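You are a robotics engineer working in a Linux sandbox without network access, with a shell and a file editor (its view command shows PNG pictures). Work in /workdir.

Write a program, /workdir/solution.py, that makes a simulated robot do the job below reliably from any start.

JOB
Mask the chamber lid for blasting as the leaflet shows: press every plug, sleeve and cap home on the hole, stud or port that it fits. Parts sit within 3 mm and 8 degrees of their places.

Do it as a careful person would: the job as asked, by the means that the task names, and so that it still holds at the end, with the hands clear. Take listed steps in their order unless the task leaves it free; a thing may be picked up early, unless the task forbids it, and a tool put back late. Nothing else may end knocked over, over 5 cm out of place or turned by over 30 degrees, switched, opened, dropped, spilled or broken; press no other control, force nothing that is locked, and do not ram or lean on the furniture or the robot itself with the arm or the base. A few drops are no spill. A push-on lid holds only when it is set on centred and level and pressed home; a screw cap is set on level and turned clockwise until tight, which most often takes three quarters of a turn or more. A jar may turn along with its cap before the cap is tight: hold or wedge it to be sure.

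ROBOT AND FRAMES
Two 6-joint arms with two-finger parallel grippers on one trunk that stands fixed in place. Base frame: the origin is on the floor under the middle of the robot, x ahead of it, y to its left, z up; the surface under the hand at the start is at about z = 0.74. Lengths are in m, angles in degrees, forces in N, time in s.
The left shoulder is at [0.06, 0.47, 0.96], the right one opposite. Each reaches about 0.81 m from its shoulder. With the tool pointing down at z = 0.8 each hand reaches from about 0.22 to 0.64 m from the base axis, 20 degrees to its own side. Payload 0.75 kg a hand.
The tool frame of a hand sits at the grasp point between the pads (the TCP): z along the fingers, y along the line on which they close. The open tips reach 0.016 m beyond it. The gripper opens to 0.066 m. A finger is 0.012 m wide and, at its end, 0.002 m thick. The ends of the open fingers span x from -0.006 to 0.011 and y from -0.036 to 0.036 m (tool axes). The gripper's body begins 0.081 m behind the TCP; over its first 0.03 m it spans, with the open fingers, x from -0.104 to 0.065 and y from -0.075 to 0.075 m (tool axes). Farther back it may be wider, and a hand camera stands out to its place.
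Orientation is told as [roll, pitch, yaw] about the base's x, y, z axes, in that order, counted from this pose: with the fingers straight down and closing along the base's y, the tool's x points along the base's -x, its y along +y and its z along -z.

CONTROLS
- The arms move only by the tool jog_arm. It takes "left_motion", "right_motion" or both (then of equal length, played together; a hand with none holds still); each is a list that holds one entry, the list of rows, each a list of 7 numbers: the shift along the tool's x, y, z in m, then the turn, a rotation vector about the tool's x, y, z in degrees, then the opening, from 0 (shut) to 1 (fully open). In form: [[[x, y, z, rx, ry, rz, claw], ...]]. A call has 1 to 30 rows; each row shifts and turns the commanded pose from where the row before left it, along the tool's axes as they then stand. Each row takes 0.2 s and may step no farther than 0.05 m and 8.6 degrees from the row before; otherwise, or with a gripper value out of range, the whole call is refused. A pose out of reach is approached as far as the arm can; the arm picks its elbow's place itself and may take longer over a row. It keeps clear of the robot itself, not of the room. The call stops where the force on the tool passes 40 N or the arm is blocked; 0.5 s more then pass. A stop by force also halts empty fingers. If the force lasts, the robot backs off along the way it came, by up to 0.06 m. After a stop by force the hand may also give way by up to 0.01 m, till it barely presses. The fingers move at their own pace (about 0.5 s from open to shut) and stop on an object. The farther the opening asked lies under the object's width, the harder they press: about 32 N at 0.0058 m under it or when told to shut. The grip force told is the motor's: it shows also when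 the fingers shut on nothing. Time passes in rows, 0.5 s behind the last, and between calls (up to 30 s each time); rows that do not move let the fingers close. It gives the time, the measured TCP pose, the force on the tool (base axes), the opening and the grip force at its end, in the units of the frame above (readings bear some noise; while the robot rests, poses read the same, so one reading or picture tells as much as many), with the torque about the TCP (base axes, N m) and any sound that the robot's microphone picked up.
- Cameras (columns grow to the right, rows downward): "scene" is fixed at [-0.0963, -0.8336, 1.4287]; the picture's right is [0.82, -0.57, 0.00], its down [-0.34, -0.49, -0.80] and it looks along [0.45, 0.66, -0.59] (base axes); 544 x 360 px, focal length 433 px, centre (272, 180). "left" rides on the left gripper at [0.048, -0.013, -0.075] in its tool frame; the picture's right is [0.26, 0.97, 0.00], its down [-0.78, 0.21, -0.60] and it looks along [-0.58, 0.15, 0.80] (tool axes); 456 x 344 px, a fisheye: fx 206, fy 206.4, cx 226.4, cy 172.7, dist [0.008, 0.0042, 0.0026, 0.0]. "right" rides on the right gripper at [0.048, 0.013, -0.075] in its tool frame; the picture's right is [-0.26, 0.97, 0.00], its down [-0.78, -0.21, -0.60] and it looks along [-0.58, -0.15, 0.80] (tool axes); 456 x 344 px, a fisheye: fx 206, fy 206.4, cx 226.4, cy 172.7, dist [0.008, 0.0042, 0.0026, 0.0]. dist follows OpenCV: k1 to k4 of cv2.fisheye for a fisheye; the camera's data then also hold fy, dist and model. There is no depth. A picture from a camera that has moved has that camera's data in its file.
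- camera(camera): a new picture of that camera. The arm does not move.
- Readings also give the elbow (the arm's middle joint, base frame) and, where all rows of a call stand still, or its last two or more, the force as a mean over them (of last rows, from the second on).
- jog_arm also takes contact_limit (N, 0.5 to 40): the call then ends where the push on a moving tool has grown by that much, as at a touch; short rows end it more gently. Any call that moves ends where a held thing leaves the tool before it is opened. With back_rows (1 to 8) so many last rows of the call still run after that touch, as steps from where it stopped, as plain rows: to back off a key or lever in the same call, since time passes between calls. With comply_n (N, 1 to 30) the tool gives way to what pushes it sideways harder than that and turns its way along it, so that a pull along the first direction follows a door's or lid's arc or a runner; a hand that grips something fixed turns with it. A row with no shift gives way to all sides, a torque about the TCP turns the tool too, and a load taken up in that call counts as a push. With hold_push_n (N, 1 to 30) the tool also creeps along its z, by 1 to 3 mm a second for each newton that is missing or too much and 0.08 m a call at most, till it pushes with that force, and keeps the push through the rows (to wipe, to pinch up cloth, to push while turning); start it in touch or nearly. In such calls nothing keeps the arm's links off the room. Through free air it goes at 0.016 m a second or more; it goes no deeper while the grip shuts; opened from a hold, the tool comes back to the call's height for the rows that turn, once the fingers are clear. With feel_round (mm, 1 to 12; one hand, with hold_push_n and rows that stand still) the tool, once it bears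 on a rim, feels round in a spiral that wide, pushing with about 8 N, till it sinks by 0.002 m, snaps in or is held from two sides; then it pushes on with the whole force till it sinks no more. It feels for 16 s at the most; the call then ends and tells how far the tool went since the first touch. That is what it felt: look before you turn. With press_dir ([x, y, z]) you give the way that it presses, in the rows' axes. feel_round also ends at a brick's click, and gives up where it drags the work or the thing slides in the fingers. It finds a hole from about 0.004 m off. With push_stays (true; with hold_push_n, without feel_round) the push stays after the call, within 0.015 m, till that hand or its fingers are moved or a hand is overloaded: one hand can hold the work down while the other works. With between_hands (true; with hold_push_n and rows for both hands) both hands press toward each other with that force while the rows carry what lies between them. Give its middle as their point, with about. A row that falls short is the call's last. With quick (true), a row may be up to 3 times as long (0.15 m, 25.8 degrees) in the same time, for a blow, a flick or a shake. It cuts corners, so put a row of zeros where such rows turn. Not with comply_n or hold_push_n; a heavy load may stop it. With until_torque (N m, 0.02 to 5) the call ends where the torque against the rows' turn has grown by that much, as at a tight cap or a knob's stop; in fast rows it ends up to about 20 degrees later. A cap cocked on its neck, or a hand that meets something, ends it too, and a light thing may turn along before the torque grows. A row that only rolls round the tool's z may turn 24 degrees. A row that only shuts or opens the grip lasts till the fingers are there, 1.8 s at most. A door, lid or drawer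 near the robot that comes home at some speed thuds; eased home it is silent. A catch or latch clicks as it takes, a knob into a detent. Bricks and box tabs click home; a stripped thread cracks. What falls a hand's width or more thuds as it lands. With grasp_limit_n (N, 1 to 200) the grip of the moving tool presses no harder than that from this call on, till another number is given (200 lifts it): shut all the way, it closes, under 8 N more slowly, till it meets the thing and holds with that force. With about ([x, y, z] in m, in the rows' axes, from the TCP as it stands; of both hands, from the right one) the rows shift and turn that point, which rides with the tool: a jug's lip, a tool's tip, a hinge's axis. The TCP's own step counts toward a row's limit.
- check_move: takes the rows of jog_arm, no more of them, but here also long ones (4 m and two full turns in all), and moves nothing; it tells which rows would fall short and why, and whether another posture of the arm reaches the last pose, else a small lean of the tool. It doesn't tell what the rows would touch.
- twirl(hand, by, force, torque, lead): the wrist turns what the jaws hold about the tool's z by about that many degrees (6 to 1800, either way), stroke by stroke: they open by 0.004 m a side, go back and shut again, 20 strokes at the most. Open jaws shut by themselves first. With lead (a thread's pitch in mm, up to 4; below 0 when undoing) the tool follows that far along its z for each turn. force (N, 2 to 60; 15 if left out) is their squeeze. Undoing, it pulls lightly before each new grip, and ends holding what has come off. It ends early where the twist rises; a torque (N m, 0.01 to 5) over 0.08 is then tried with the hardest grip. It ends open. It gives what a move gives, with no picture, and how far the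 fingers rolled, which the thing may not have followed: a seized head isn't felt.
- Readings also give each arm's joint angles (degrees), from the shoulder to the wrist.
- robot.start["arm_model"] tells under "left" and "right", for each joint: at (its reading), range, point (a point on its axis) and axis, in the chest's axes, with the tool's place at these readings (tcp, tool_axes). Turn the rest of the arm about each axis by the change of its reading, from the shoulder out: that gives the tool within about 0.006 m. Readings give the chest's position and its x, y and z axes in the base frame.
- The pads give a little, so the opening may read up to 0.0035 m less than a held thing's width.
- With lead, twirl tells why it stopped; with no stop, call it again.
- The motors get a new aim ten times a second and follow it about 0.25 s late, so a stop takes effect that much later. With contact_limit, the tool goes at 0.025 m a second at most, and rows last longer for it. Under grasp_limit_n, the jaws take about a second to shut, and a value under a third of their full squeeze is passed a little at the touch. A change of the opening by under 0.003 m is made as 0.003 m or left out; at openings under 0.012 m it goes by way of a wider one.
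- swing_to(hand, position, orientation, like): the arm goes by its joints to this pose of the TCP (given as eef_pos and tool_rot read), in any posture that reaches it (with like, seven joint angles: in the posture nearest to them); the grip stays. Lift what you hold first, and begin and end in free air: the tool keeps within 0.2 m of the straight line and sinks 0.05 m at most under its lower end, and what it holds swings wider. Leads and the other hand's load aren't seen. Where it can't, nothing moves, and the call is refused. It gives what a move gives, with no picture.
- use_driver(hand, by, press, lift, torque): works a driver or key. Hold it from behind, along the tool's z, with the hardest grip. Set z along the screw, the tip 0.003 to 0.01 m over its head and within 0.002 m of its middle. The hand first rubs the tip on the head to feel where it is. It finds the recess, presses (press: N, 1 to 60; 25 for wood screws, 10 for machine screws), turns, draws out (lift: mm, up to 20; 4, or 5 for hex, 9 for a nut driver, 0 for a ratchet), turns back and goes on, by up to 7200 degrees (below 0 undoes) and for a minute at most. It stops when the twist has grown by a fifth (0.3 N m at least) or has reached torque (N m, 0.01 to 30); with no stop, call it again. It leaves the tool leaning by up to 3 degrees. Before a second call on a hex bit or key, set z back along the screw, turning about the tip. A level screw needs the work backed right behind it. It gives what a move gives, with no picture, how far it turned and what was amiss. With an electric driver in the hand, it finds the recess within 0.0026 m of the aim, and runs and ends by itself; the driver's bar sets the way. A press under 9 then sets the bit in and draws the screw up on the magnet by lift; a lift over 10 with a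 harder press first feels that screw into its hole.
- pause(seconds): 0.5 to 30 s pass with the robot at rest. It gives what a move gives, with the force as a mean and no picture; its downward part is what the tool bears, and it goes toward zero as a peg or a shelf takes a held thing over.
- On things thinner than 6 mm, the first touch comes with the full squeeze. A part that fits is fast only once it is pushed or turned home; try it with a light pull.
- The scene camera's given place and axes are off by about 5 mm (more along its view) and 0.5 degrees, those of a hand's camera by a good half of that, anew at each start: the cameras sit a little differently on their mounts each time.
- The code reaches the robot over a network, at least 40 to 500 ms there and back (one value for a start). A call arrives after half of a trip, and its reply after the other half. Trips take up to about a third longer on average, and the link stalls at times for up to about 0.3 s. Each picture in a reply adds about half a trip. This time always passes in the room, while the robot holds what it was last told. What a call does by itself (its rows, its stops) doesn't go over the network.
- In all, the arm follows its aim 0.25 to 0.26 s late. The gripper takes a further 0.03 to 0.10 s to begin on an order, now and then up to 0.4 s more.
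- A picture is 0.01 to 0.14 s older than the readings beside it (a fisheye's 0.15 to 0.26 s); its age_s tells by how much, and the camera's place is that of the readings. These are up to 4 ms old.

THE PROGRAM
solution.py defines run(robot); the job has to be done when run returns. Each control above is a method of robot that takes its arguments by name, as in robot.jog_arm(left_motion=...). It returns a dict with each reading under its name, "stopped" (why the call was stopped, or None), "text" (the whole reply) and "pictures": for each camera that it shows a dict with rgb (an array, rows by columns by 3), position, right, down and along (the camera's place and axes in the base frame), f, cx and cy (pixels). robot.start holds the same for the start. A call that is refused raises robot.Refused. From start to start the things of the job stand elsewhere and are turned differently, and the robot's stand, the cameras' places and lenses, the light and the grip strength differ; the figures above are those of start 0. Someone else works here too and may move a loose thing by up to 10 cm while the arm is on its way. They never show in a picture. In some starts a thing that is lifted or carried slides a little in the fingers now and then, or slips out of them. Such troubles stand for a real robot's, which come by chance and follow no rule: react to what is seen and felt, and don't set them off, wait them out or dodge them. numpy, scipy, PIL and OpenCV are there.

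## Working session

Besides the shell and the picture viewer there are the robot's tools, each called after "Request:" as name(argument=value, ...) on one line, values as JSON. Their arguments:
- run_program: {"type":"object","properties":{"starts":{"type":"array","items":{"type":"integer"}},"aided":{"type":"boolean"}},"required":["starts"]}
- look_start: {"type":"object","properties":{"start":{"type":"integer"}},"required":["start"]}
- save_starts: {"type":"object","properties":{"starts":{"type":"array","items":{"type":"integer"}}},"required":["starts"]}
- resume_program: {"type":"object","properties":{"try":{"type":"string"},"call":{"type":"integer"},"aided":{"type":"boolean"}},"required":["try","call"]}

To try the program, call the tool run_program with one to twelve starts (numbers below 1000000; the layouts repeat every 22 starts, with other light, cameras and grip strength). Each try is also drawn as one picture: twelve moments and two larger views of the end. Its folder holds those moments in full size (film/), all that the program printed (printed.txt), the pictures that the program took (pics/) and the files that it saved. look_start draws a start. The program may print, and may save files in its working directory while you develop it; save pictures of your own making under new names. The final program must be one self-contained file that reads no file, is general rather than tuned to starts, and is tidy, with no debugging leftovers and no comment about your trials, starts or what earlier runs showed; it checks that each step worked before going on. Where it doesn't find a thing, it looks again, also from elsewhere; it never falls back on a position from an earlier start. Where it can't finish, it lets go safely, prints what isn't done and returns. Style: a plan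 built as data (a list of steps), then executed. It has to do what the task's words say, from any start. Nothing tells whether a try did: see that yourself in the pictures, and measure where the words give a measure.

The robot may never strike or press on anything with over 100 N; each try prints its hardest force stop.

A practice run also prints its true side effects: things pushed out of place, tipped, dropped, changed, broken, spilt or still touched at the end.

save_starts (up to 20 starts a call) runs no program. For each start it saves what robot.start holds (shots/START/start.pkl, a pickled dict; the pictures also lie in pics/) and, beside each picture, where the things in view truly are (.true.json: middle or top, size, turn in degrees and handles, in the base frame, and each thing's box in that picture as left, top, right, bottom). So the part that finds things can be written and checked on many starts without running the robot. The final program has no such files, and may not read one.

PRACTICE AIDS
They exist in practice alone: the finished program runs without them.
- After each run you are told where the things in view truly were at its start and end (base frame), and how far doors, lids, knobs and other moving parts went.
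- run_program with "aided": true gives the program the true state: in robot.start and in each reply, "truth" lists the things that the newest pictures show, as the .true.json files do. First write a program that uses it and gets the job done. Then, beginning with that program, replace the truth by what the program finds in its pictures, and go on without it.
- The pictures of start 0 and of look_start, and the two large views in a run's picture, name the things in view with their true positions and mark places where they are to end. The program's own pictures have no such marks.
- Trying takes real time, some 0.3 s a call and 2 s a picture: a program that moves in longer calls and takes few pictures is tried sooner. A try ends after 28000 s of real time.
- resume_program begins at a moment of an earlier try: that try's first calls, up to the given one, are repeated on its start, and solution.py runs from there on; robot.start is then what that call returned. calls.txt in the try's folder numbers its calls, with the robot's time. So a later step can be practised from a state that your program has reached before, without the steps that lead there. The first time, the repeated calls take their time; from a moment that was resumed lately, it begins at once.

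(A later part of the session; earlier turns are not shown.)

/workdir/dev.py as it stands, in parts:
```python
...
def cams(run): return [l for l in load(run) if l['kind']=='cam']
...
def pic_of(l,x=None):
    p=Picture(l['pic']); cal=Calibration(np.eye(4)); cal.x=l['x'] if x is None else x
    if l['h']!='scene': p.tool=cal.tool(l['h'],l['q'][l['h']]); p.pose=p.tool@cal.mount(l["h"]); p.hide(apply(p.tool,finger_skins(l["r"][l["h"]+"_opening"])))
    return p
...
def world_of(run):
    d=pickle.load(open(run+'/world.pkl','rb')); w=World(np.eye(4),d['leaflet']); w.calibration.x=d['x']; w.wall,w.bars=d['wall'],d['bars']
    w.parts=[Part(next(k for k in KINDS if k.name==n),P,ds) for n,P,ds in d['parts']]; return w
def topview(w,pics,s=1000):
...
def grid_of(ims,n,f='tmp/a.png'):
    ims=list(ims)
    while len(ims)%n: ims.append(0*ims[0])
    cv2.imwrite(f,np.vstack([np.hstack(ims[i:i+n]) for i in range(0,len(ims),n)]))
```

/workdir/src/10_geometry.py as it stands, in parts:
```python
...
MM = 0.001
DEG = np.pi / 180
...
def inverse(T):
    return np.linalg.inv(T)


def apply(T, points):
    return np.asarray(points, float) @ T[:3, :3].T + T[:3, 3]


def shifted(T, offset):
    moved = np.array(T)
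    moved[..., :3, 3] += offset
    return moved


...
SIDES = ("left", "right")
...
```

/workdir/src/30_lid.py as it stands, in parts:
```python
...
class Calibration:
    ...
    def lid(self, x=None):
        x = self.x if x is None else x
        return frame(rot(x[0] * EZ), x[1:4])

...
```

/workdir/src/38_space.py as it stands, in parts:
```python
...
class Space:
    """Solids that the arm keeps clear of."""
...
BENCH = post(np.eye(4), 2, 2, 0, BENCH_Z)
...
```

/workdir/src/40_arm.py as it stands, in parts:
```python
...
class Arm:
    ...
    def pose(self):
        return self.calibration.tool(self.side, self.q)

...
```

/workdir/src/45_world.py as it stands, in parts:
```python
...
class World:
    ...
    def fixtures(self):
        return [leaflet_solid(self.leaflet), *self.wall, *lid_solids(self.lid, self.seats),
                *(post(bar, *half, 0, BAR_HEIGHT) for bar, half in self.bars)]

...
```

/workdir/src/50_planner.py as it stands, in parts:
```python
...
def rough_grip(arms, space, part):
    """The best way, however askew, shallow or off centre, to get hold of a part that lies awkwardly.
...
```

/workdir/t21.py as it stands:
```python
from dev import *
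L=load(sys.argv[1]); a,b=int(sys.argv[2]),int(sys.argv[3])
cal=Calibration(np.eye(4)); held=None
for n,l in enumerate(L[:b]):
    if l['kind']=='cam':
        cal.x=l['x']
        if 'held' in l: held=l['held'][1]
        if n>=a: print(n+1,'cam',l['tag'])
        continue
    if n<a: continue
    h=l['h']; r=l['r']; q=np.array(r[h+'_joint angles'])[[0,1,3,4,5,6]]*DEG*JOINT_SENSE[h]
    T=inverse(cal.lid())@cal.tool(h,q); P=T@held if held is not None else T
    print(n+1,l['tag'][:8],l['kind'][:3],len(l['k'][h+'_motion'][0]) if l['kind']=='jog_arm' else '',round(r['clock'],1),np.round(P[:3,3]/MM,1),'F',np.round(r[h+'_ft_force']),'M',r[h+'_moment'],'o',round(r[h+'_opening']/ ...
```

```bash
cd /workdir && cat dev.py | head -80; python t21.py runs/026_start113 484 513; python t21.py runs/026_start113 537 548
```

```text
import glob,pickle,sys,json,time
for _f in sorted(glob.glob('/workdir/src/*.py')): exec(compile(open(_f).read(),_f,'exec'))
from tools import *
np.set_printoptions(linewidth=200,suppress=True)
def load(run): return pickle.load(open(run+'/log.pkl','rb'))
def cams(run): return [l for l in load(run) if l['kind']=='cam']
def tread(h,r): return frame(Rotation.from_euler('xyz',r[h+'_tool_rot'],degrees=True).as_matrix(),r[h+"_eef_pos"])@TOOL_DOWN
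def dots(p,uv,s=2,im=None,col=(0,0,255),r=1):
    if im is None: im=cv2.resize(p.rgb[...,::-1],None,fx=s,fy=s,interpolation=cv2.INTER_CUBIC)
    for u in uv:
        if abs(u).max()<2000: cv2.circle(im,(int((u[0]*s+(s-1)/2)*16),int((u[1]*s+(s-1)/2)*16)),int(16*r),col,-1,cv2.LINE_AA,4)
    return im
def pic_of(l,x=None):
    p=Picture(l['pic']); cal=Calibration(np.eye(4)); cal.x=l['x'] if x is None else x
    if l['h']!='scene': p.tool=cal.tool(l['h'],l['q'][l['h']]); p.pose=p.tool@cal.mount(l["h"]); p.hide(apply(p.tool,finger_skins(l["r"][l["h"]+"_opening"])))
    return p
def crop(p,P,half=45,s=4,uv=None):
    u=p.project(np.array(P)[None])[0]; M=np.array([[s,0,s*(half-u[0])],[0,s,s*(half-u[1])]],float)
    im=cv2.warpAffine(p.rgb[...,::-1],M,(2*half*s,2*half*s),flags=cv2.INTER_CUBIC)
    for k,W in enumerate(uv or []):
        for w in W: cv2.circle(im,tuple(int(v*16) for v in M@[w[0],w[1],1]),16,[(0,0,255),(0,255,255),(255,0,255)][k],-1,cv2.LINE_AA,4)
    return im
def rect(p,T,xs,ys,s=10,grid=5):
    """picture resampled on plane z=0 of T; xs, ys ranges in mm; columns=x, rows=y"""
    X,Y=np.meshgrid(np.arange(xs[0],xs[1],1/s),np.arange(ys[0],ys[1],1/s)); P=apply(T,np.stack([X,Y,0*X],-1)*MM)
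    uv=p.project(P).astype(np.float32); im=cv2.remap(p.rgb[...,::-1],uv[...,0],uv[...,1],cv2.INTER_CUBIC); return im
def ruled(im,xs,ys,s=10,grid=5):
    im=im.copy(); o=im.copy()
    for v in range(-300,300,grid):
        if xs[0]<=v<xs[1]: u=int((v-xs[0])*s); cv2.line(o,(u,0),(u,9999),(0,200,0) if v else (0,0,255)); cv2.putText(im,str(v),(u+1,10),0,.35,(0,0,255));cv2.putText(o,str(v),(u+1,10),0,.35,(0,0,255))
        if ys[0]<=v<ys[1]: u=int((v-ys[0])*s); cv2.line(o,(0,u),(9999,u),(0,200,0) if v else (0,0,255)); cv2.putText(im,str(v),(0,u-1),0,.35,(0,0,255));cv2.putText(o,str(v),(0,u-1),0,.35,(0,0,255))
    return cv2.addWeighted(im,.55,o,.45,0)
NAME={'small masking plug':SMALL_PLUG,'large masking plug':LARGE_PLUG,'stud sleeve':SLEEVE,'slot plug':SLOT_PLUG,'wide port cap':WIDE_CAP,'narrow port cap':NARROW_CAP}
def truth_of(s):
    out=[]
    for f in glob.glob(f'/workdir/shots/*/pics/000_*.true.json'):
        if int(f.split('/')[3])%22==s%22:
            for t in json.load(open(f))['things']:
                if t['name'] in NAME and not any(o['name']==t['name'] and np.linalg.norm(np.subtract(o['centre'],t['centre']))<.008 for o in out): out.append(t)
    return out
def world_of(run):
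    d=pickle.load(open(run+'/world.pkl','rb')); w=World(np.eye(4),d['leaflet']); w.calibration.x=d['x']; w.wall,w.bars=d['wall'],d['bars']
    w.parts=[Part(next(k for k in KINDS if k.name==n),P,ds) for n,P,ds in d['parts']]; return w
def topview(w,pics,s=1000):
    X,Y=np.meshgrid(np.arange(.82,.18,-1/s),w.lid[1,3]+np.arange(.58,-.58,-1/s),indexing='ij'); G=np.stack([X,Y,0*X+.748],-1); tot=0; ws=1e-9; F=Space(w.fixtures())
    for p in pics:
        uv=p.project(G); wt=p.shows(uv)/p.range_to(G)**8*(1-.999*cv2.resize(F.blocks(p.pose[:3,3],G[::4,::4]).astype(np.float32),G.shape[1::-1])); tot=tot+wt[...,None]*p.sample(p.sharp,uv); ws=ws+wt
    im=np.ascontiguousarray((tot/ws[...,None]).astype(np.uint8)[...,::-1]); px=lambda P:np.c_[(Y[0,0]-P[:,1])*s,(X[0,0]-P[:,0])*s].astype(np.int32)
    for T,h,c in w.fixtures():
        B=apply(T,np.array(list(itertools.product((1,-1),repeat=3)))*h); cv2.polylines(im,[cv2.convexHull(px(B))],True,(255,0,255),1)
    for p in w.parts:
        for pc in p.kind.pieces: cv2.polylines(im,[cv2.convexHull(px(apply(p.pose,pc)))],True,(0,0,0) if p.kind.colour in('white','yellow') else (255,255,255),1)
    return im
def world_at(run,n):
    d=[w for w in pickle.load(open(run+'/worlds.pkl','rb')) if w['n']<=n][-1]; w=World(np.eye(4),d['leaflet']); w.calibration.x=d['x']; w.wall,w.bars,w.mat=d['wall'],d['bars'],d['mat']
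    for s,f in zip(w.seats,d['filled']): s.filled=f
    w.parts=[Part(next(k for k in KINDS if k.name==n),P,ds) for n,P,ds in d['parts']]; return w
def outl(p,k,pose,sp=1.5):
    T=inverse(p.pose)@pose; return p.pixel(apply(T,outline(k.pieces,T,sp*MM)[0]))
def grid_of(ims,n,f='tmp/a.png'):
    ims=list(ims)
    while len(ims)%n: ims.append(0*ims[0])
    cv2.imwrite(f,np.vstack([np.hstack(ims[i:i+n]) for i in range(0,len(ims),n)]))
485 cam take
486 take jog 8 1174.3 [-132.9   75.3  -20. ] F [-4. -7. 24.] M [-0.71, 0.21, -0.12] o 36.9 2.6 [] 
487 take jog 7 1176.6 [-132.7   75.4  -20. ] F [-2. -3. 28.] M [-0.73, 0.24, -0.12] o 36.7 2.3 [] 
488 take jog 7 1178.9 [-132.1   75.3  -20.2] F [-3. -6. 32.] M [-0.68, 0.05, -0.12] o 36.5 1.3 [] 
489 take jog 7 1181.3 [-132.5   76.1  -20. ] F [-2. -4. 33.] M [-0.86, 0.27, -0.14] o 36.7 1.8 [] 
490 take jog 7 1183.6 [-132.2   76.4  -20.1] F [-2. -5. 32.] M [-0.85, 0.27, -0.16] o 36.7 1.1 [] 
491 take jog 7 1186.0 [-132.    76.1  -20.2] F [-4. -7. 28.] M [-0.65, 0.27, -0.16] o 36.5 1.5 [] 
492 take jog 7 1188.3 [-131.9   76.6  -20.3] F [-2. -4. 32.] M [-0.85, 0.17, -0.18] o 36.5 1.5 [] 
493 take jog 3 1191.0 [-124.2   70.6  -25.8] F [ 0. -6. 23.] M [-0.18, 0.23, -0.02] o 0.0 19.0 [] 
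494 take jog 3 1192.7 [-131.6   84.7  -25.7] F [ 1.  1. 19.] M [-0.21, -0.02, -0.05] o 35.3 0.0 [] 
495 recover jog 9 1195.4 [-130.    85.6    9.3] F [ 1.  2. -2.] M [-0.06, 0.01, -0.02] o 35.9 0.0 [] 
496 review jog 11 1198.9 [-128.8   60.6   47.1] F [ 2.  4. -2.] M [0.02, -0.02, -0.07] o 65.9 0.0 [] 
497 cam review
498 take jog 30 1208.7 [-107.4   87.1  -13.8] F [-2. -3.  2.] M [-0.09, 0.01, 0.01] o 35.9 0.1 [] 
499 take jog 1 1209.9 [-107.4   87.1  -13.8] F [-3. -2.  2.] M [-0.1, -0.03, -0.02] o 35.9 0.1 [] 
500 cam take
501 take jog 9 1214.5 [-109.2   85.5  -27.5] F [-0. -4. 17.] M [-0.31, -0.16, -0.09] o 36.5 1.1 [] 
502 cam take
503 take jog 9 1218.0 [-107.5   86.   -27.4] F [ -9. -15.  31.] M [-0.68, -0.06, -0.19] o 38.2 5.5 [] 
504 take jog 8 1220.5 [-107.5   86.6  -27.4] F [-2. -8. 31.] M [-0.77, 0.02, -0.03] o 37.2 3.2 [] 
505 take jog 8 1223.1 [-108.2   86.8  -27.9] F [-1. -7. 30.] M [-0.64, 0.03, -0.04] o 37.0 2.6 [] 
506 take jog 8 1225.6 [-107.5   87.4  -27.3] F [ 1. -5. 34.] M [-0.78, 0.05, -0.12] o 37.0 2.2 [] 
507 take jog 8 1228.1 [-107.3   88.1  -26.9] F [-0. -4. 30.] M [-0.7, 0.11, -0.08] o 36.9 2.0 [] 
508 take jog 8 1230.6 [-106.8   88.1  -27.1] F [ 0. -4. 30.] M [-0.63, 0.07, -0.12] o 36.7 1.4 [] 
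509 take jog 8 1233.2 [-107.1   88.5  -27. ] F [-0. -5. 32.] M [-0.67, -0.06, -0.1] o 36.7 1.7 [] 
510 take jog 3 1234.6 [-102.5   78.4  -33.8] F [3. 2. 4.] M [0.01, -0.1, -0.02] o 0.0 2.6 [] stopped in row 2 (right hand): the force on the tool passed its limit at 40 N (the readings are from after the stop); the commanded pose is now the measured one
511 take swi  1235.7 [-101.7   78.2  -33. ] F [-0. -1.  4.] M [0.0, -0.02, 0.04] o 0.0 0.0 [] 
512 take jog 3 1237.4 [-102.6   79.8  -34.7] F [2. 2. 1.] M [-0.05, 0.01, -0.05] o 35.9 0.1 [] 
513 recover jog 9 1240.1 [-101.3   80.7   -1. ] F [ 1.  2. -2.] M [0.05, -0.02, -0.05] o 35.9 0.0 [] 
538 cam take
539 take jog 9 1304.1 [-158.8  126.3  -32.7] F [ 3.  1. 17.] M [-0.45, 0.06, -0.1] o 35.9 0.1 [] 
540 take jog 7 1306.4 [-158.7  126.7  -31.7] F [-0. -2. 20.] M [-0.32, -0.01, 0.01] o 35.7 0.1 [] 
541 take jog 7 1308.7 [-158.8  127.1  -32.2] F [-1. -2. 23.] M [-0.46, -0.13, -0.15] o 35.9 0.0 [] 
542 take jog 7 1311.0 [-158.9  127.   -32.7] F [-1. -4. 22.] M [-0.33, -0.04, -0.07] o 35.9 0.0 [] 
543 take jog 7 1313.2 [-158.9  126.7  -32.1] F [ 1.  1. 20.] M [-0.35, 0.02, -0.11] o 35.7 0.1 [] 
544 take jog 7 1315.5 [-158.5  127.   -31.9] F [-2. -4. 20.] M [-0.34, -0.01, -0.02] o 36.1 0.1 [] 
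545 take jog 7 1317.8 [-158.2  127.   -33.9] F [ 2.  2. 22.] M [-0.38, -0.09, -0.08] o 35.7 0.0 [] 
546 take jog 3 1319.5 [-156.5  121.3  -45.4] F [ 4.  1. 12.] M [0.07, -0.1, -0.02] o 0.0 18.9 [] 
547 take jog 3 1321.2 [-162.4  129.7  -45. ] F [5. 9. 7.] M [-0.02, -0.02, 0.04] o 35.0 0.1 [] 
548 recover jog 9 1323.9 [-157.7  130.5   -8.8] F [-0. -1. -2.] M [0.02, -0.02, -0.04] o 35.9 0.1 [] 
```

```bash
cd /workdir && cat t20.py; cat t29.py; cat sub.py; ls -d runs/02[012]_*
```

```text
from dev import *
class FA(Arm):
    def __init__(s,side,cal): s.side,s.calibration=side,cal
names='railend railend rail cam brk1 brk2 body wrist'.split()
for run,col,X in (('runs/022_start11','blue',114),('runs/022_start18','yellow',138),('runs/022_start19','blue',99),('runs/021_start10','blue',117),('runs/020_start14','red',105)):
    w=world_of(run); W=w.lid; arms={h:FA(h,w.calibration) for h in SIDES}
    p=[p for p in w.parts if p.kind.colour==col and abs(apply(inverse(W),p.middle)[0]/MM-X)<3][0]; fx=w.fixtures(); sp=Space(fx)
    tr=min(truth_of(int(run.split('start')[1])),key=lambda t:np.linalg.norm(t['centre']-p.middle))
    print(run,col,p.middle.round(3),tr['centre'],'lid',W[:3,3].round(3),'leaflet',(apply(inverse(W),w.leaflet[:3,3])/MM).round(),'off',(w.calibration.offsets('left')/DEG).round(1),(w.calibration.offsets('right')/DEG).round(1))
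    yaw, slope, pitch = (a.ravel() * DEG for a in np.meshgrid(np.arange(0, 360, 5), np.arange(-60, 61, 6), np.arange(-57, 58, 3)))
    R = spun(EZ, yaw) @ spun(EX, slope) @ spun(EY, pitch) @ TOOL_DOWN
    for label,z,asides,sl in (('pinch',.012,(0,-.011,.011,-.022,.022) if col=='blue' else (0,-.011,.011),15),('top',.017,(0,-.034,.034),61)):
      for h in SIDES:
        best=None
        for a in asides:
            R2=R[abs(slope)<sl*DEG]
            T=shifted(R2@frame(None,[-PAD_MIDDLE,a,.0025-FINGER_TIP]),np.r_[p.middle[:2],BENCH_Z+z]); q=arms[h].joints(T); ok=np.isfinite(q[:,0])
            if not ok.any(): continue
            g=sp.arm_gap(h,q[ok]+arms[h].offsets,min(.066,2*(abs(a)+p.kind.half[0]+.005)),.02); i=g.argmax()
            if best is None or g[i]>best[0]: best=g[i],T[ok][i],q[ok][i],a
        if best:
            g,T,q,a=best; D=np.array([[Space([s]).distance(apply(T,b)).min() for s in fx] for b in BODY_SKINS]); o=np.argsort(D.ravel())[:2]
            print('  ',label,h,'gap %.0f aside %d lean %d slope %d'%(g/MM,a/MM,np.arccos(-T[2,2])/DEG,np.arcsin(T[2,1])/DEG),[(names[i//len(fx)],(apply(inverse(W),fx[i%len(fx)][0][:3,3])/MM).round().tolist(),round(D.ravel()[i]/MM)) for i in o])
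from dev import *
import multiprocessing as mp
def one(run):
    w=world_of(run); w.parts=[]
    for l in cams(run): w.read_parts(pic_of(l,w.calibration.x))
    j=Job.__new__(Job); j.world=w; j.arms={}
    for h in SIDES: a=j.arms[h]=Arm.__new__(Arm); a.side=h; a.calibration=w.calibration
    t=time.time(); aw=j.awkward()
    return run[5:],[sum(p.kind is k for p in w.parts) for k in KINDS],[(p.kind.colour,round(angle_between(p.pose[:3,2],EZ)/DEG)) for p in w.parts if not p.usual],round(max(p.distance for p in w.parts),2),'awk',[(p.kind.colour,round(float(rough_grip(j.arms,w.space(p),p)[0]),1)) for p in aw],round(time.time()-t)
for r in mp.Pool(2).map(one,sys.argv[1:]): print(*r)
def sub(p,*pairs):
    s=open(p).read()
    for a,b in zip(pairs[::2],pairs[1::2]):
        assert s.count(a)==1,(p,a,s.count(a)); s=s.replace(a,b)
    open(p,'w').write(s)
runs/020_start14
runs/020_start4
runs/021_start0
runs/021_start1
runs/021_start10
runs/021_start13
runs/021_start15
runs/021_start16
runs/021_start2
runs/021_start20
runs/021_start3
runs/021_start5
runs/021_start7
runs/021_start8
runs/022_start11
runs/022_start12
runs/022_start17
runs/022_start18
runs/022_start19
runs/022_start21
runs/022_start6
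runs/022_start9
```

```bash
cd /workdir && cat > t30.py <<'E'
from dev import *
ims=[]
for run in ('runs/021_start10','runs/022_start11','runs/022_start18','runs/022_start19'):
    w=world_of(run); pics=[pic_of(l,w.calibration.x) for l in cams(run)]
    im=topview(w,pics,1300); c=im.shape[1]//2
    im=np.ascontiguousarray(im[0:520,c-400:c+400]); cv2.putText(im,run[5:],(5,20),0,.7,(0,255,255),2); ims.append(im)
    print(run,w.lid[:3,3].round(3),[(p.kind.colour,np.round(apply(inverse(w.lid),p.middle)[:2]/MM).tolist(),round(np.arctan2(p.pose[1,2],p.pose[0,2])/DEG)) for p in w.parts if apply(inverse(w.lid),p.middle)[0]>.07])
grid_of(ims,2)
E
python t30.py; python t20.py
```

```text
runs/021_start10 [ 0.499 -0.042  0.777] [('green', [83.0, 162.0], 108), ('blue', [117.0, 42.0], 118), ('red', [136.0, 276.0], 56)]
runs/022_start11 [0.5   0.059 0.775] [('green', [113.0, 116.0], -112), ('blue', [114.0, -44.0], 126), ('white', [179.0, 28.0], -99), ('yellow', [140.0, 295.0], 91)]
runs/022_start18 [ 0.501 -0.046  0.776] [('yellow', [138.0, 5.0], 109), ('green', [140.0, 231.0], -35), ('green', [116.0, 151.0], 33)]
runs/022_start19 [0.497 0.007 0.776] [('blue', [99.0, 11.0], -164), ('green', [102.0, 165.0], 102), ('red', [237.0, 208.0], -174)]
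runs/022_start11 blue [0.614 0.015 0.748] [0.61, 0.018, 0.749] lid [0.5   0.059 0.775] leaflet [ 109. -290.  -35.] off [-1.6  0.3 -0.2  3.9 -2.1  1.1] [ 0.4  0.3 -0.2 -1.5 -1.2  1.2]
   pinch left gap -7 aside 22 lean 37 slope 12 [('railend', [38.0, 36.0, 8.0], -3), ('rail', [38.0, 36.0, 8.0], 1)]
   pinch right gap -8 aside 0 lean 49 slope -12 [('body', [6.0, -100.0, 16.0], -4), ('railend', [6.0, -100.0, 16.0], -3)]
   top left gap 1 aside -34 lean 49 slope -42 [('rail', [38.0, 36.0, 8.0], 5), ('cam', [38.0, 36.0, 8.0], 6)]
   top right gap -3 aside -34 lean 64 slope -42 [('brk1', [0.0, 0.0, -18.0], 1), ('brk1', [0.0, 0.0, -31.0], 2)]
runs/022_start18 yellow [ 0.639 -0.042  0.749] [0.634, -0.035, 0.747] lid [ 0.501 -0.046  0.776] leaflet [ 124. -284.  -36.] off [-0.1  0.2 -0.3 -1.6 -2.7  1. ] [-0.7  0.2 -0.4 -0.   0.3 -0.1]
   pinch right gap -5 aside 0 lean 39 slope -6 [('railend', [272.0, -281.0, 62.0], -1), ('rail', [38.0, -36.0, 8.0], 0)]
   top right gap 7 aside -34 lean 43 slope -36 [('rail', [38.0, -36.0, 8.0], 12), ('railend', [38.0, -36.0, 8.0], 12)]
runs/022_start19 blue [0.596 0.019 0.748] [0.593, 0.023, 0.749] lid [0.497 0.007 0.776] leaflet [  95. -289.  -36.] off [ 2.4 -0.1 -0.8 -6.7  1.6 -2.2] [ 0.2 -0.   0.2 -1.1 -0.6  4.2]
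   pinch left gap -4 aside 0 lean 29 slope 12 [('rail', [38.0, 36.0, 8.0], 6), ('railend', [6.0, 100.0, 16.0], 12)]
   pinch right gap -12 aside 11 lean 39 slope -6 [('rail', [38.0, -36.0, 8.0], -8), ('brk1', [0.0, 0.0, -18.0], -8)]
   top left gap 3 aside -34 lean 53 slope -42 [('cam', [6.0, 100.0, 16.0], 10), ('cam', [38.0, 36.0, 8.0], 12)]
   top right gap -6 aside 0 lean 39 slope -18 [('rail', [38.0, -36.0, 8.0], -2), ('brk1', [0.0, 0.0, -18.0], 0)]
runs/021_start10 blue [ 0.617 -0.001  0.748] [0.613, 0.004, 0.749] lid [ 0.499 -0.042  0.777] leaflet [ 119. -282.  -37.] off [-1.3  0.4 -0.6  2.8 -1.7 -1.1] [ 0.5  0.2 -0.4 -1.9 -0.6  2.3]
   pinch left gap -5 aside -11 lean 43 slope 12 [('railend', [38.0, 36.0, 8.0], 4), ('brk1', [6.0, 100.0, 16.0], 5)]
   pinch right gap -11 aside 22 lean 37 slope -12 [('brk1', [0.0, 0.0, -18.0], -6), ('rail', [38.0, -36.0, 8.0], -6)]
   top left gap 3 aside -34 lean 44 slope 24 [('railend', [6.0, 100.0, 16.0], 12), ('brk1', [0.0, 0.0, -18.0], 14)]
   top right gap -1 aside 34 lean 51 slope 42 [('railend', [38.0, -36.0, 8.0], 3), ('rail', [38.0, -36.0, 8.0], 3)]
runs/020_start14 red [0.553 0.022 0.747] [0.55, 0.025, 0.747] lid [0.448 0.008 0.776] leaflet [ 121. -258.  -36.] off [ 0.2 -0.   0.  -1.3 -1.3  0.4] [-0.7  0.  -0.1  1.2  0.1  4.4]
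   pinch left gap 7 aside -11 lean 19 slope 12 [('brk1', [6.0, 100.0, 16.0], 11), ('rail', [38.0, 36.0, 8.0], 20)]
   pinch right gap -8 aside 11 lean 26 slope -12 [('rail', [38.0, -36.0, 8.0], 5), ('railend', [38.0, -36.0, 8.0], 10)]
   top left gap 18 aside -34 lean 44 slope -42 [('cam', [38.0, 36.0, 8.0], 22), ('cam', [6.0, 100.0, 16.0], 34)]
   top right gap 6 aside -34 lean 36 slope -29 [('rail', [38.0, -36.0, 8.0], 11), ('railend', [38.0, -36.0, 8.0], 12)]
```

View /workdir/tmp/a.png

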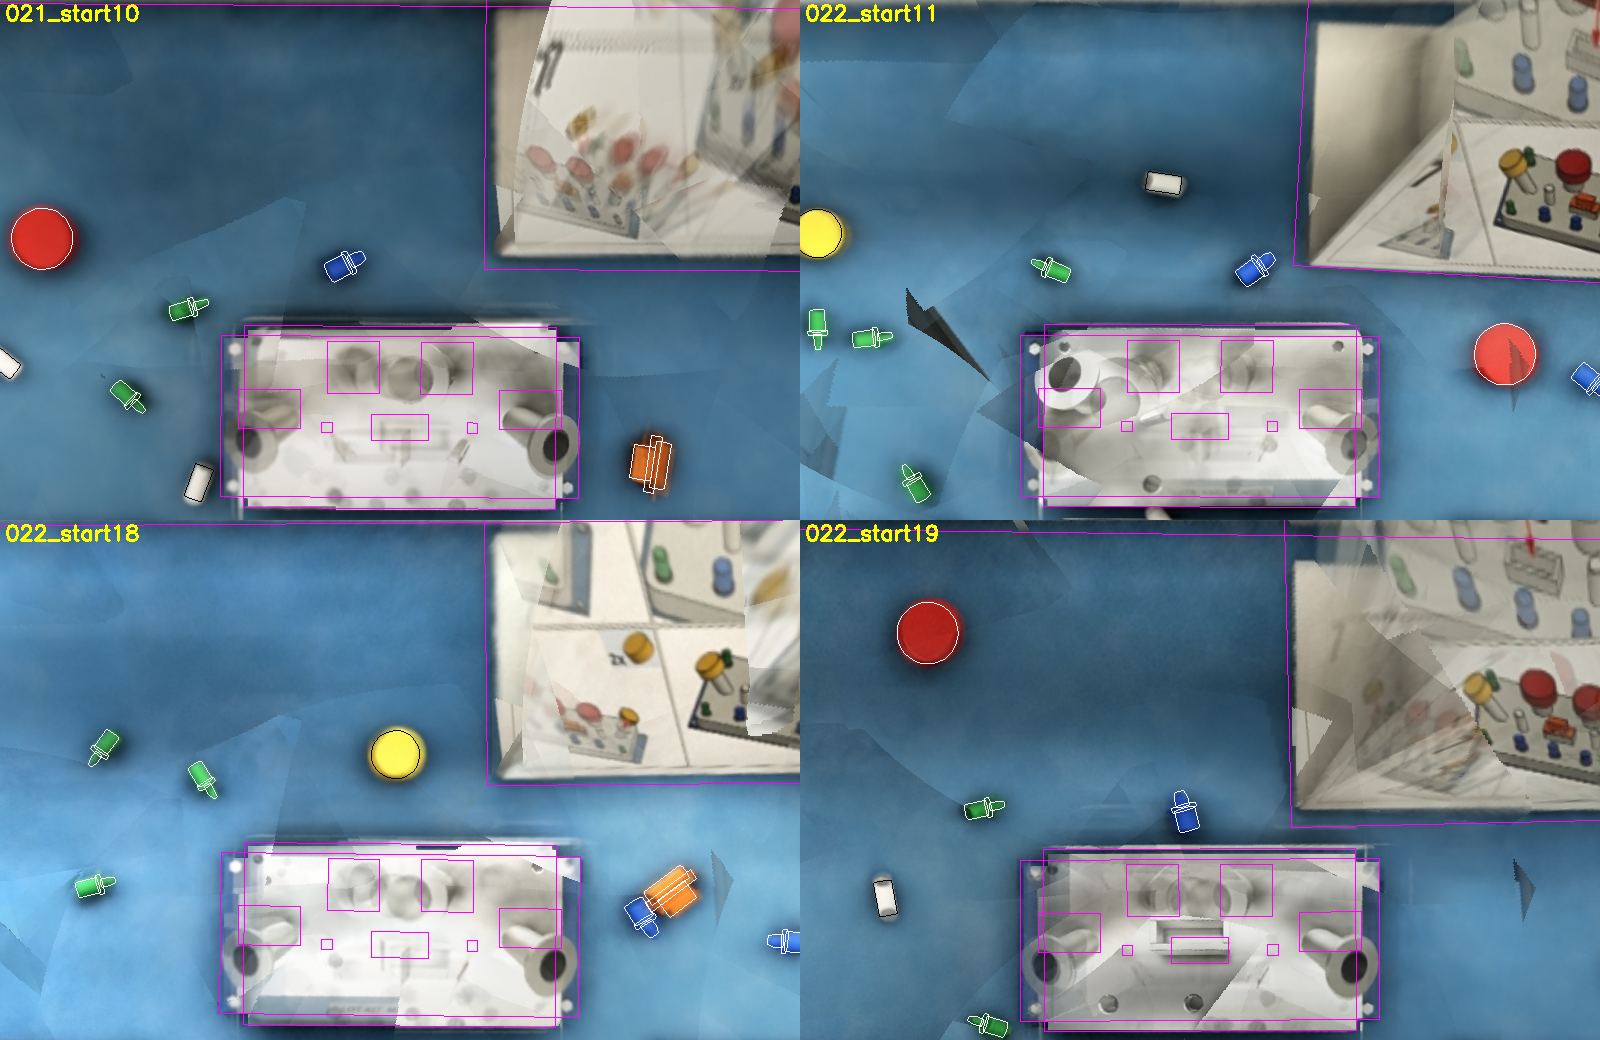

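```bash
cd /workdir && cat > t31.py <<'E'
from dev import *
import multiprocessing as mp
class FA(Arm):
    def __init__(s,side,cal): s.side,s.calibration=side,cal
def one(a):
    run,col,X=a; out=[]
    w=world_of(run); W=w.lid; arms={h:FA(h,w.calibration) for h in SIDES}
    p=[p for p in w.parts if p.kind.colour==col and abs(apply(inverse(W),p.middle)[0]/MM-X)<3][0]; sp=Space([BENCH,*w.fixtures()]); P=p.pose.copy(); t=time.time()
    out.append('%s %s at %s'%(run,col,(apply(inverse(W),p.middle)[:2]/MM).round()))
    out.append('dY     '+''.join('%8d'%d for d in (60,45,30,15,0,-15,-30)))
    for dx in (45,30,15,0,-15):
        row=''
        for dy in (60,45,30,15,0,-15,-30):
            p.pose=shifted(P,[dx*MM,dy*MM,0]); c,s,_,_=rough_grip(arms,sp,p); row+='%7.1f%s'%(c,s[0] if s else ' ')
        out.append('dX %4d'%dx+row)
    return '\n'.join(out)+'\n%.1fs each'%((time.time()-t)/35)
for r in mp.Pool(2).map(one,(('runs/022_start11','blue',114),('runs/022_start18','yellow',138),('runs/022_start19','blue',99),('runs/021_start10','blue',117))): print(r)
E
OMP_NUM_THREADS=1 python t31.py
```

```text
runs/022_start11 blue at [114. -44.]
dY           60      45      30      15       0     -15     -30
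dX   45    1.5l    2.0l    7.2l    inf     inf     inf     inf 
dX   30    1.1l    1.4l    2.3l    inf     inf     inf     inf 
dX   15    1.4l    2.7l    5.0l    inf     inf     inf     inf 
dX    0    4.5l    5.3l    7.3l   12.7l    inf     inf     inf 
dX  -15    7.6l    6.7l    9.2l    inf     inf     inf     inf 
3.7s each
runs/022_start18 yellow at [138.   5.]
dY           60      45      30      15       0     -15     -30
dX   45    inf     inf     inf     inf     inf     inf     inf 
dX   30    inf     inf     inf     inf     inf     inf     inf 
dX   15    inf     inf     inf     inf     inf     inf     inf 
dX    0    7.3l    inf     inf     inf     inf     9.7r   10.0r
dX  -15    5.5l    9.8l    inf     inf     8.5r    4.1r    1.7r
2.2s each
runs/022_start19 blue at [99. 11.]
dY           60      45      30      15       0     -15     -30
dX   45    2.2l    2.9l    5.1l    9.6l    inf     inf     inf 
dX   30    2.0l    2.4l    4.8l    5.8l    8.8l    inf     inf 
dX   15    2.4l    3.8l    5.3l    8.7l    9.7l    inf     inf 
dX    0    3.7l    6.6l    inf     inf     inf     inf     inf 
dX  -15    9.4l    inf     inf     inf     inf     inf     inf 
4.9s each
runs/021_start10 blue at [117.  42.]
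dY           60      45      30      15       0     -15     -30
dX   45    1.6l    1.8l    2.4l    inf     inf     inf     inf 
dX   30    1.3l    1.4l    1.8l    7.8l    inf     inf     inf 
dX   15    1.0l    1.2l    3.0l    6.1l    9.1l    inf     inf 
dX    0    0.9l    1.8l    4.4l    6.1l    9.1l    inf     inf 
dX  -15    2.3l    7.1l    8.4l   10.0l    inf     inf     inf 
2.5s each
```

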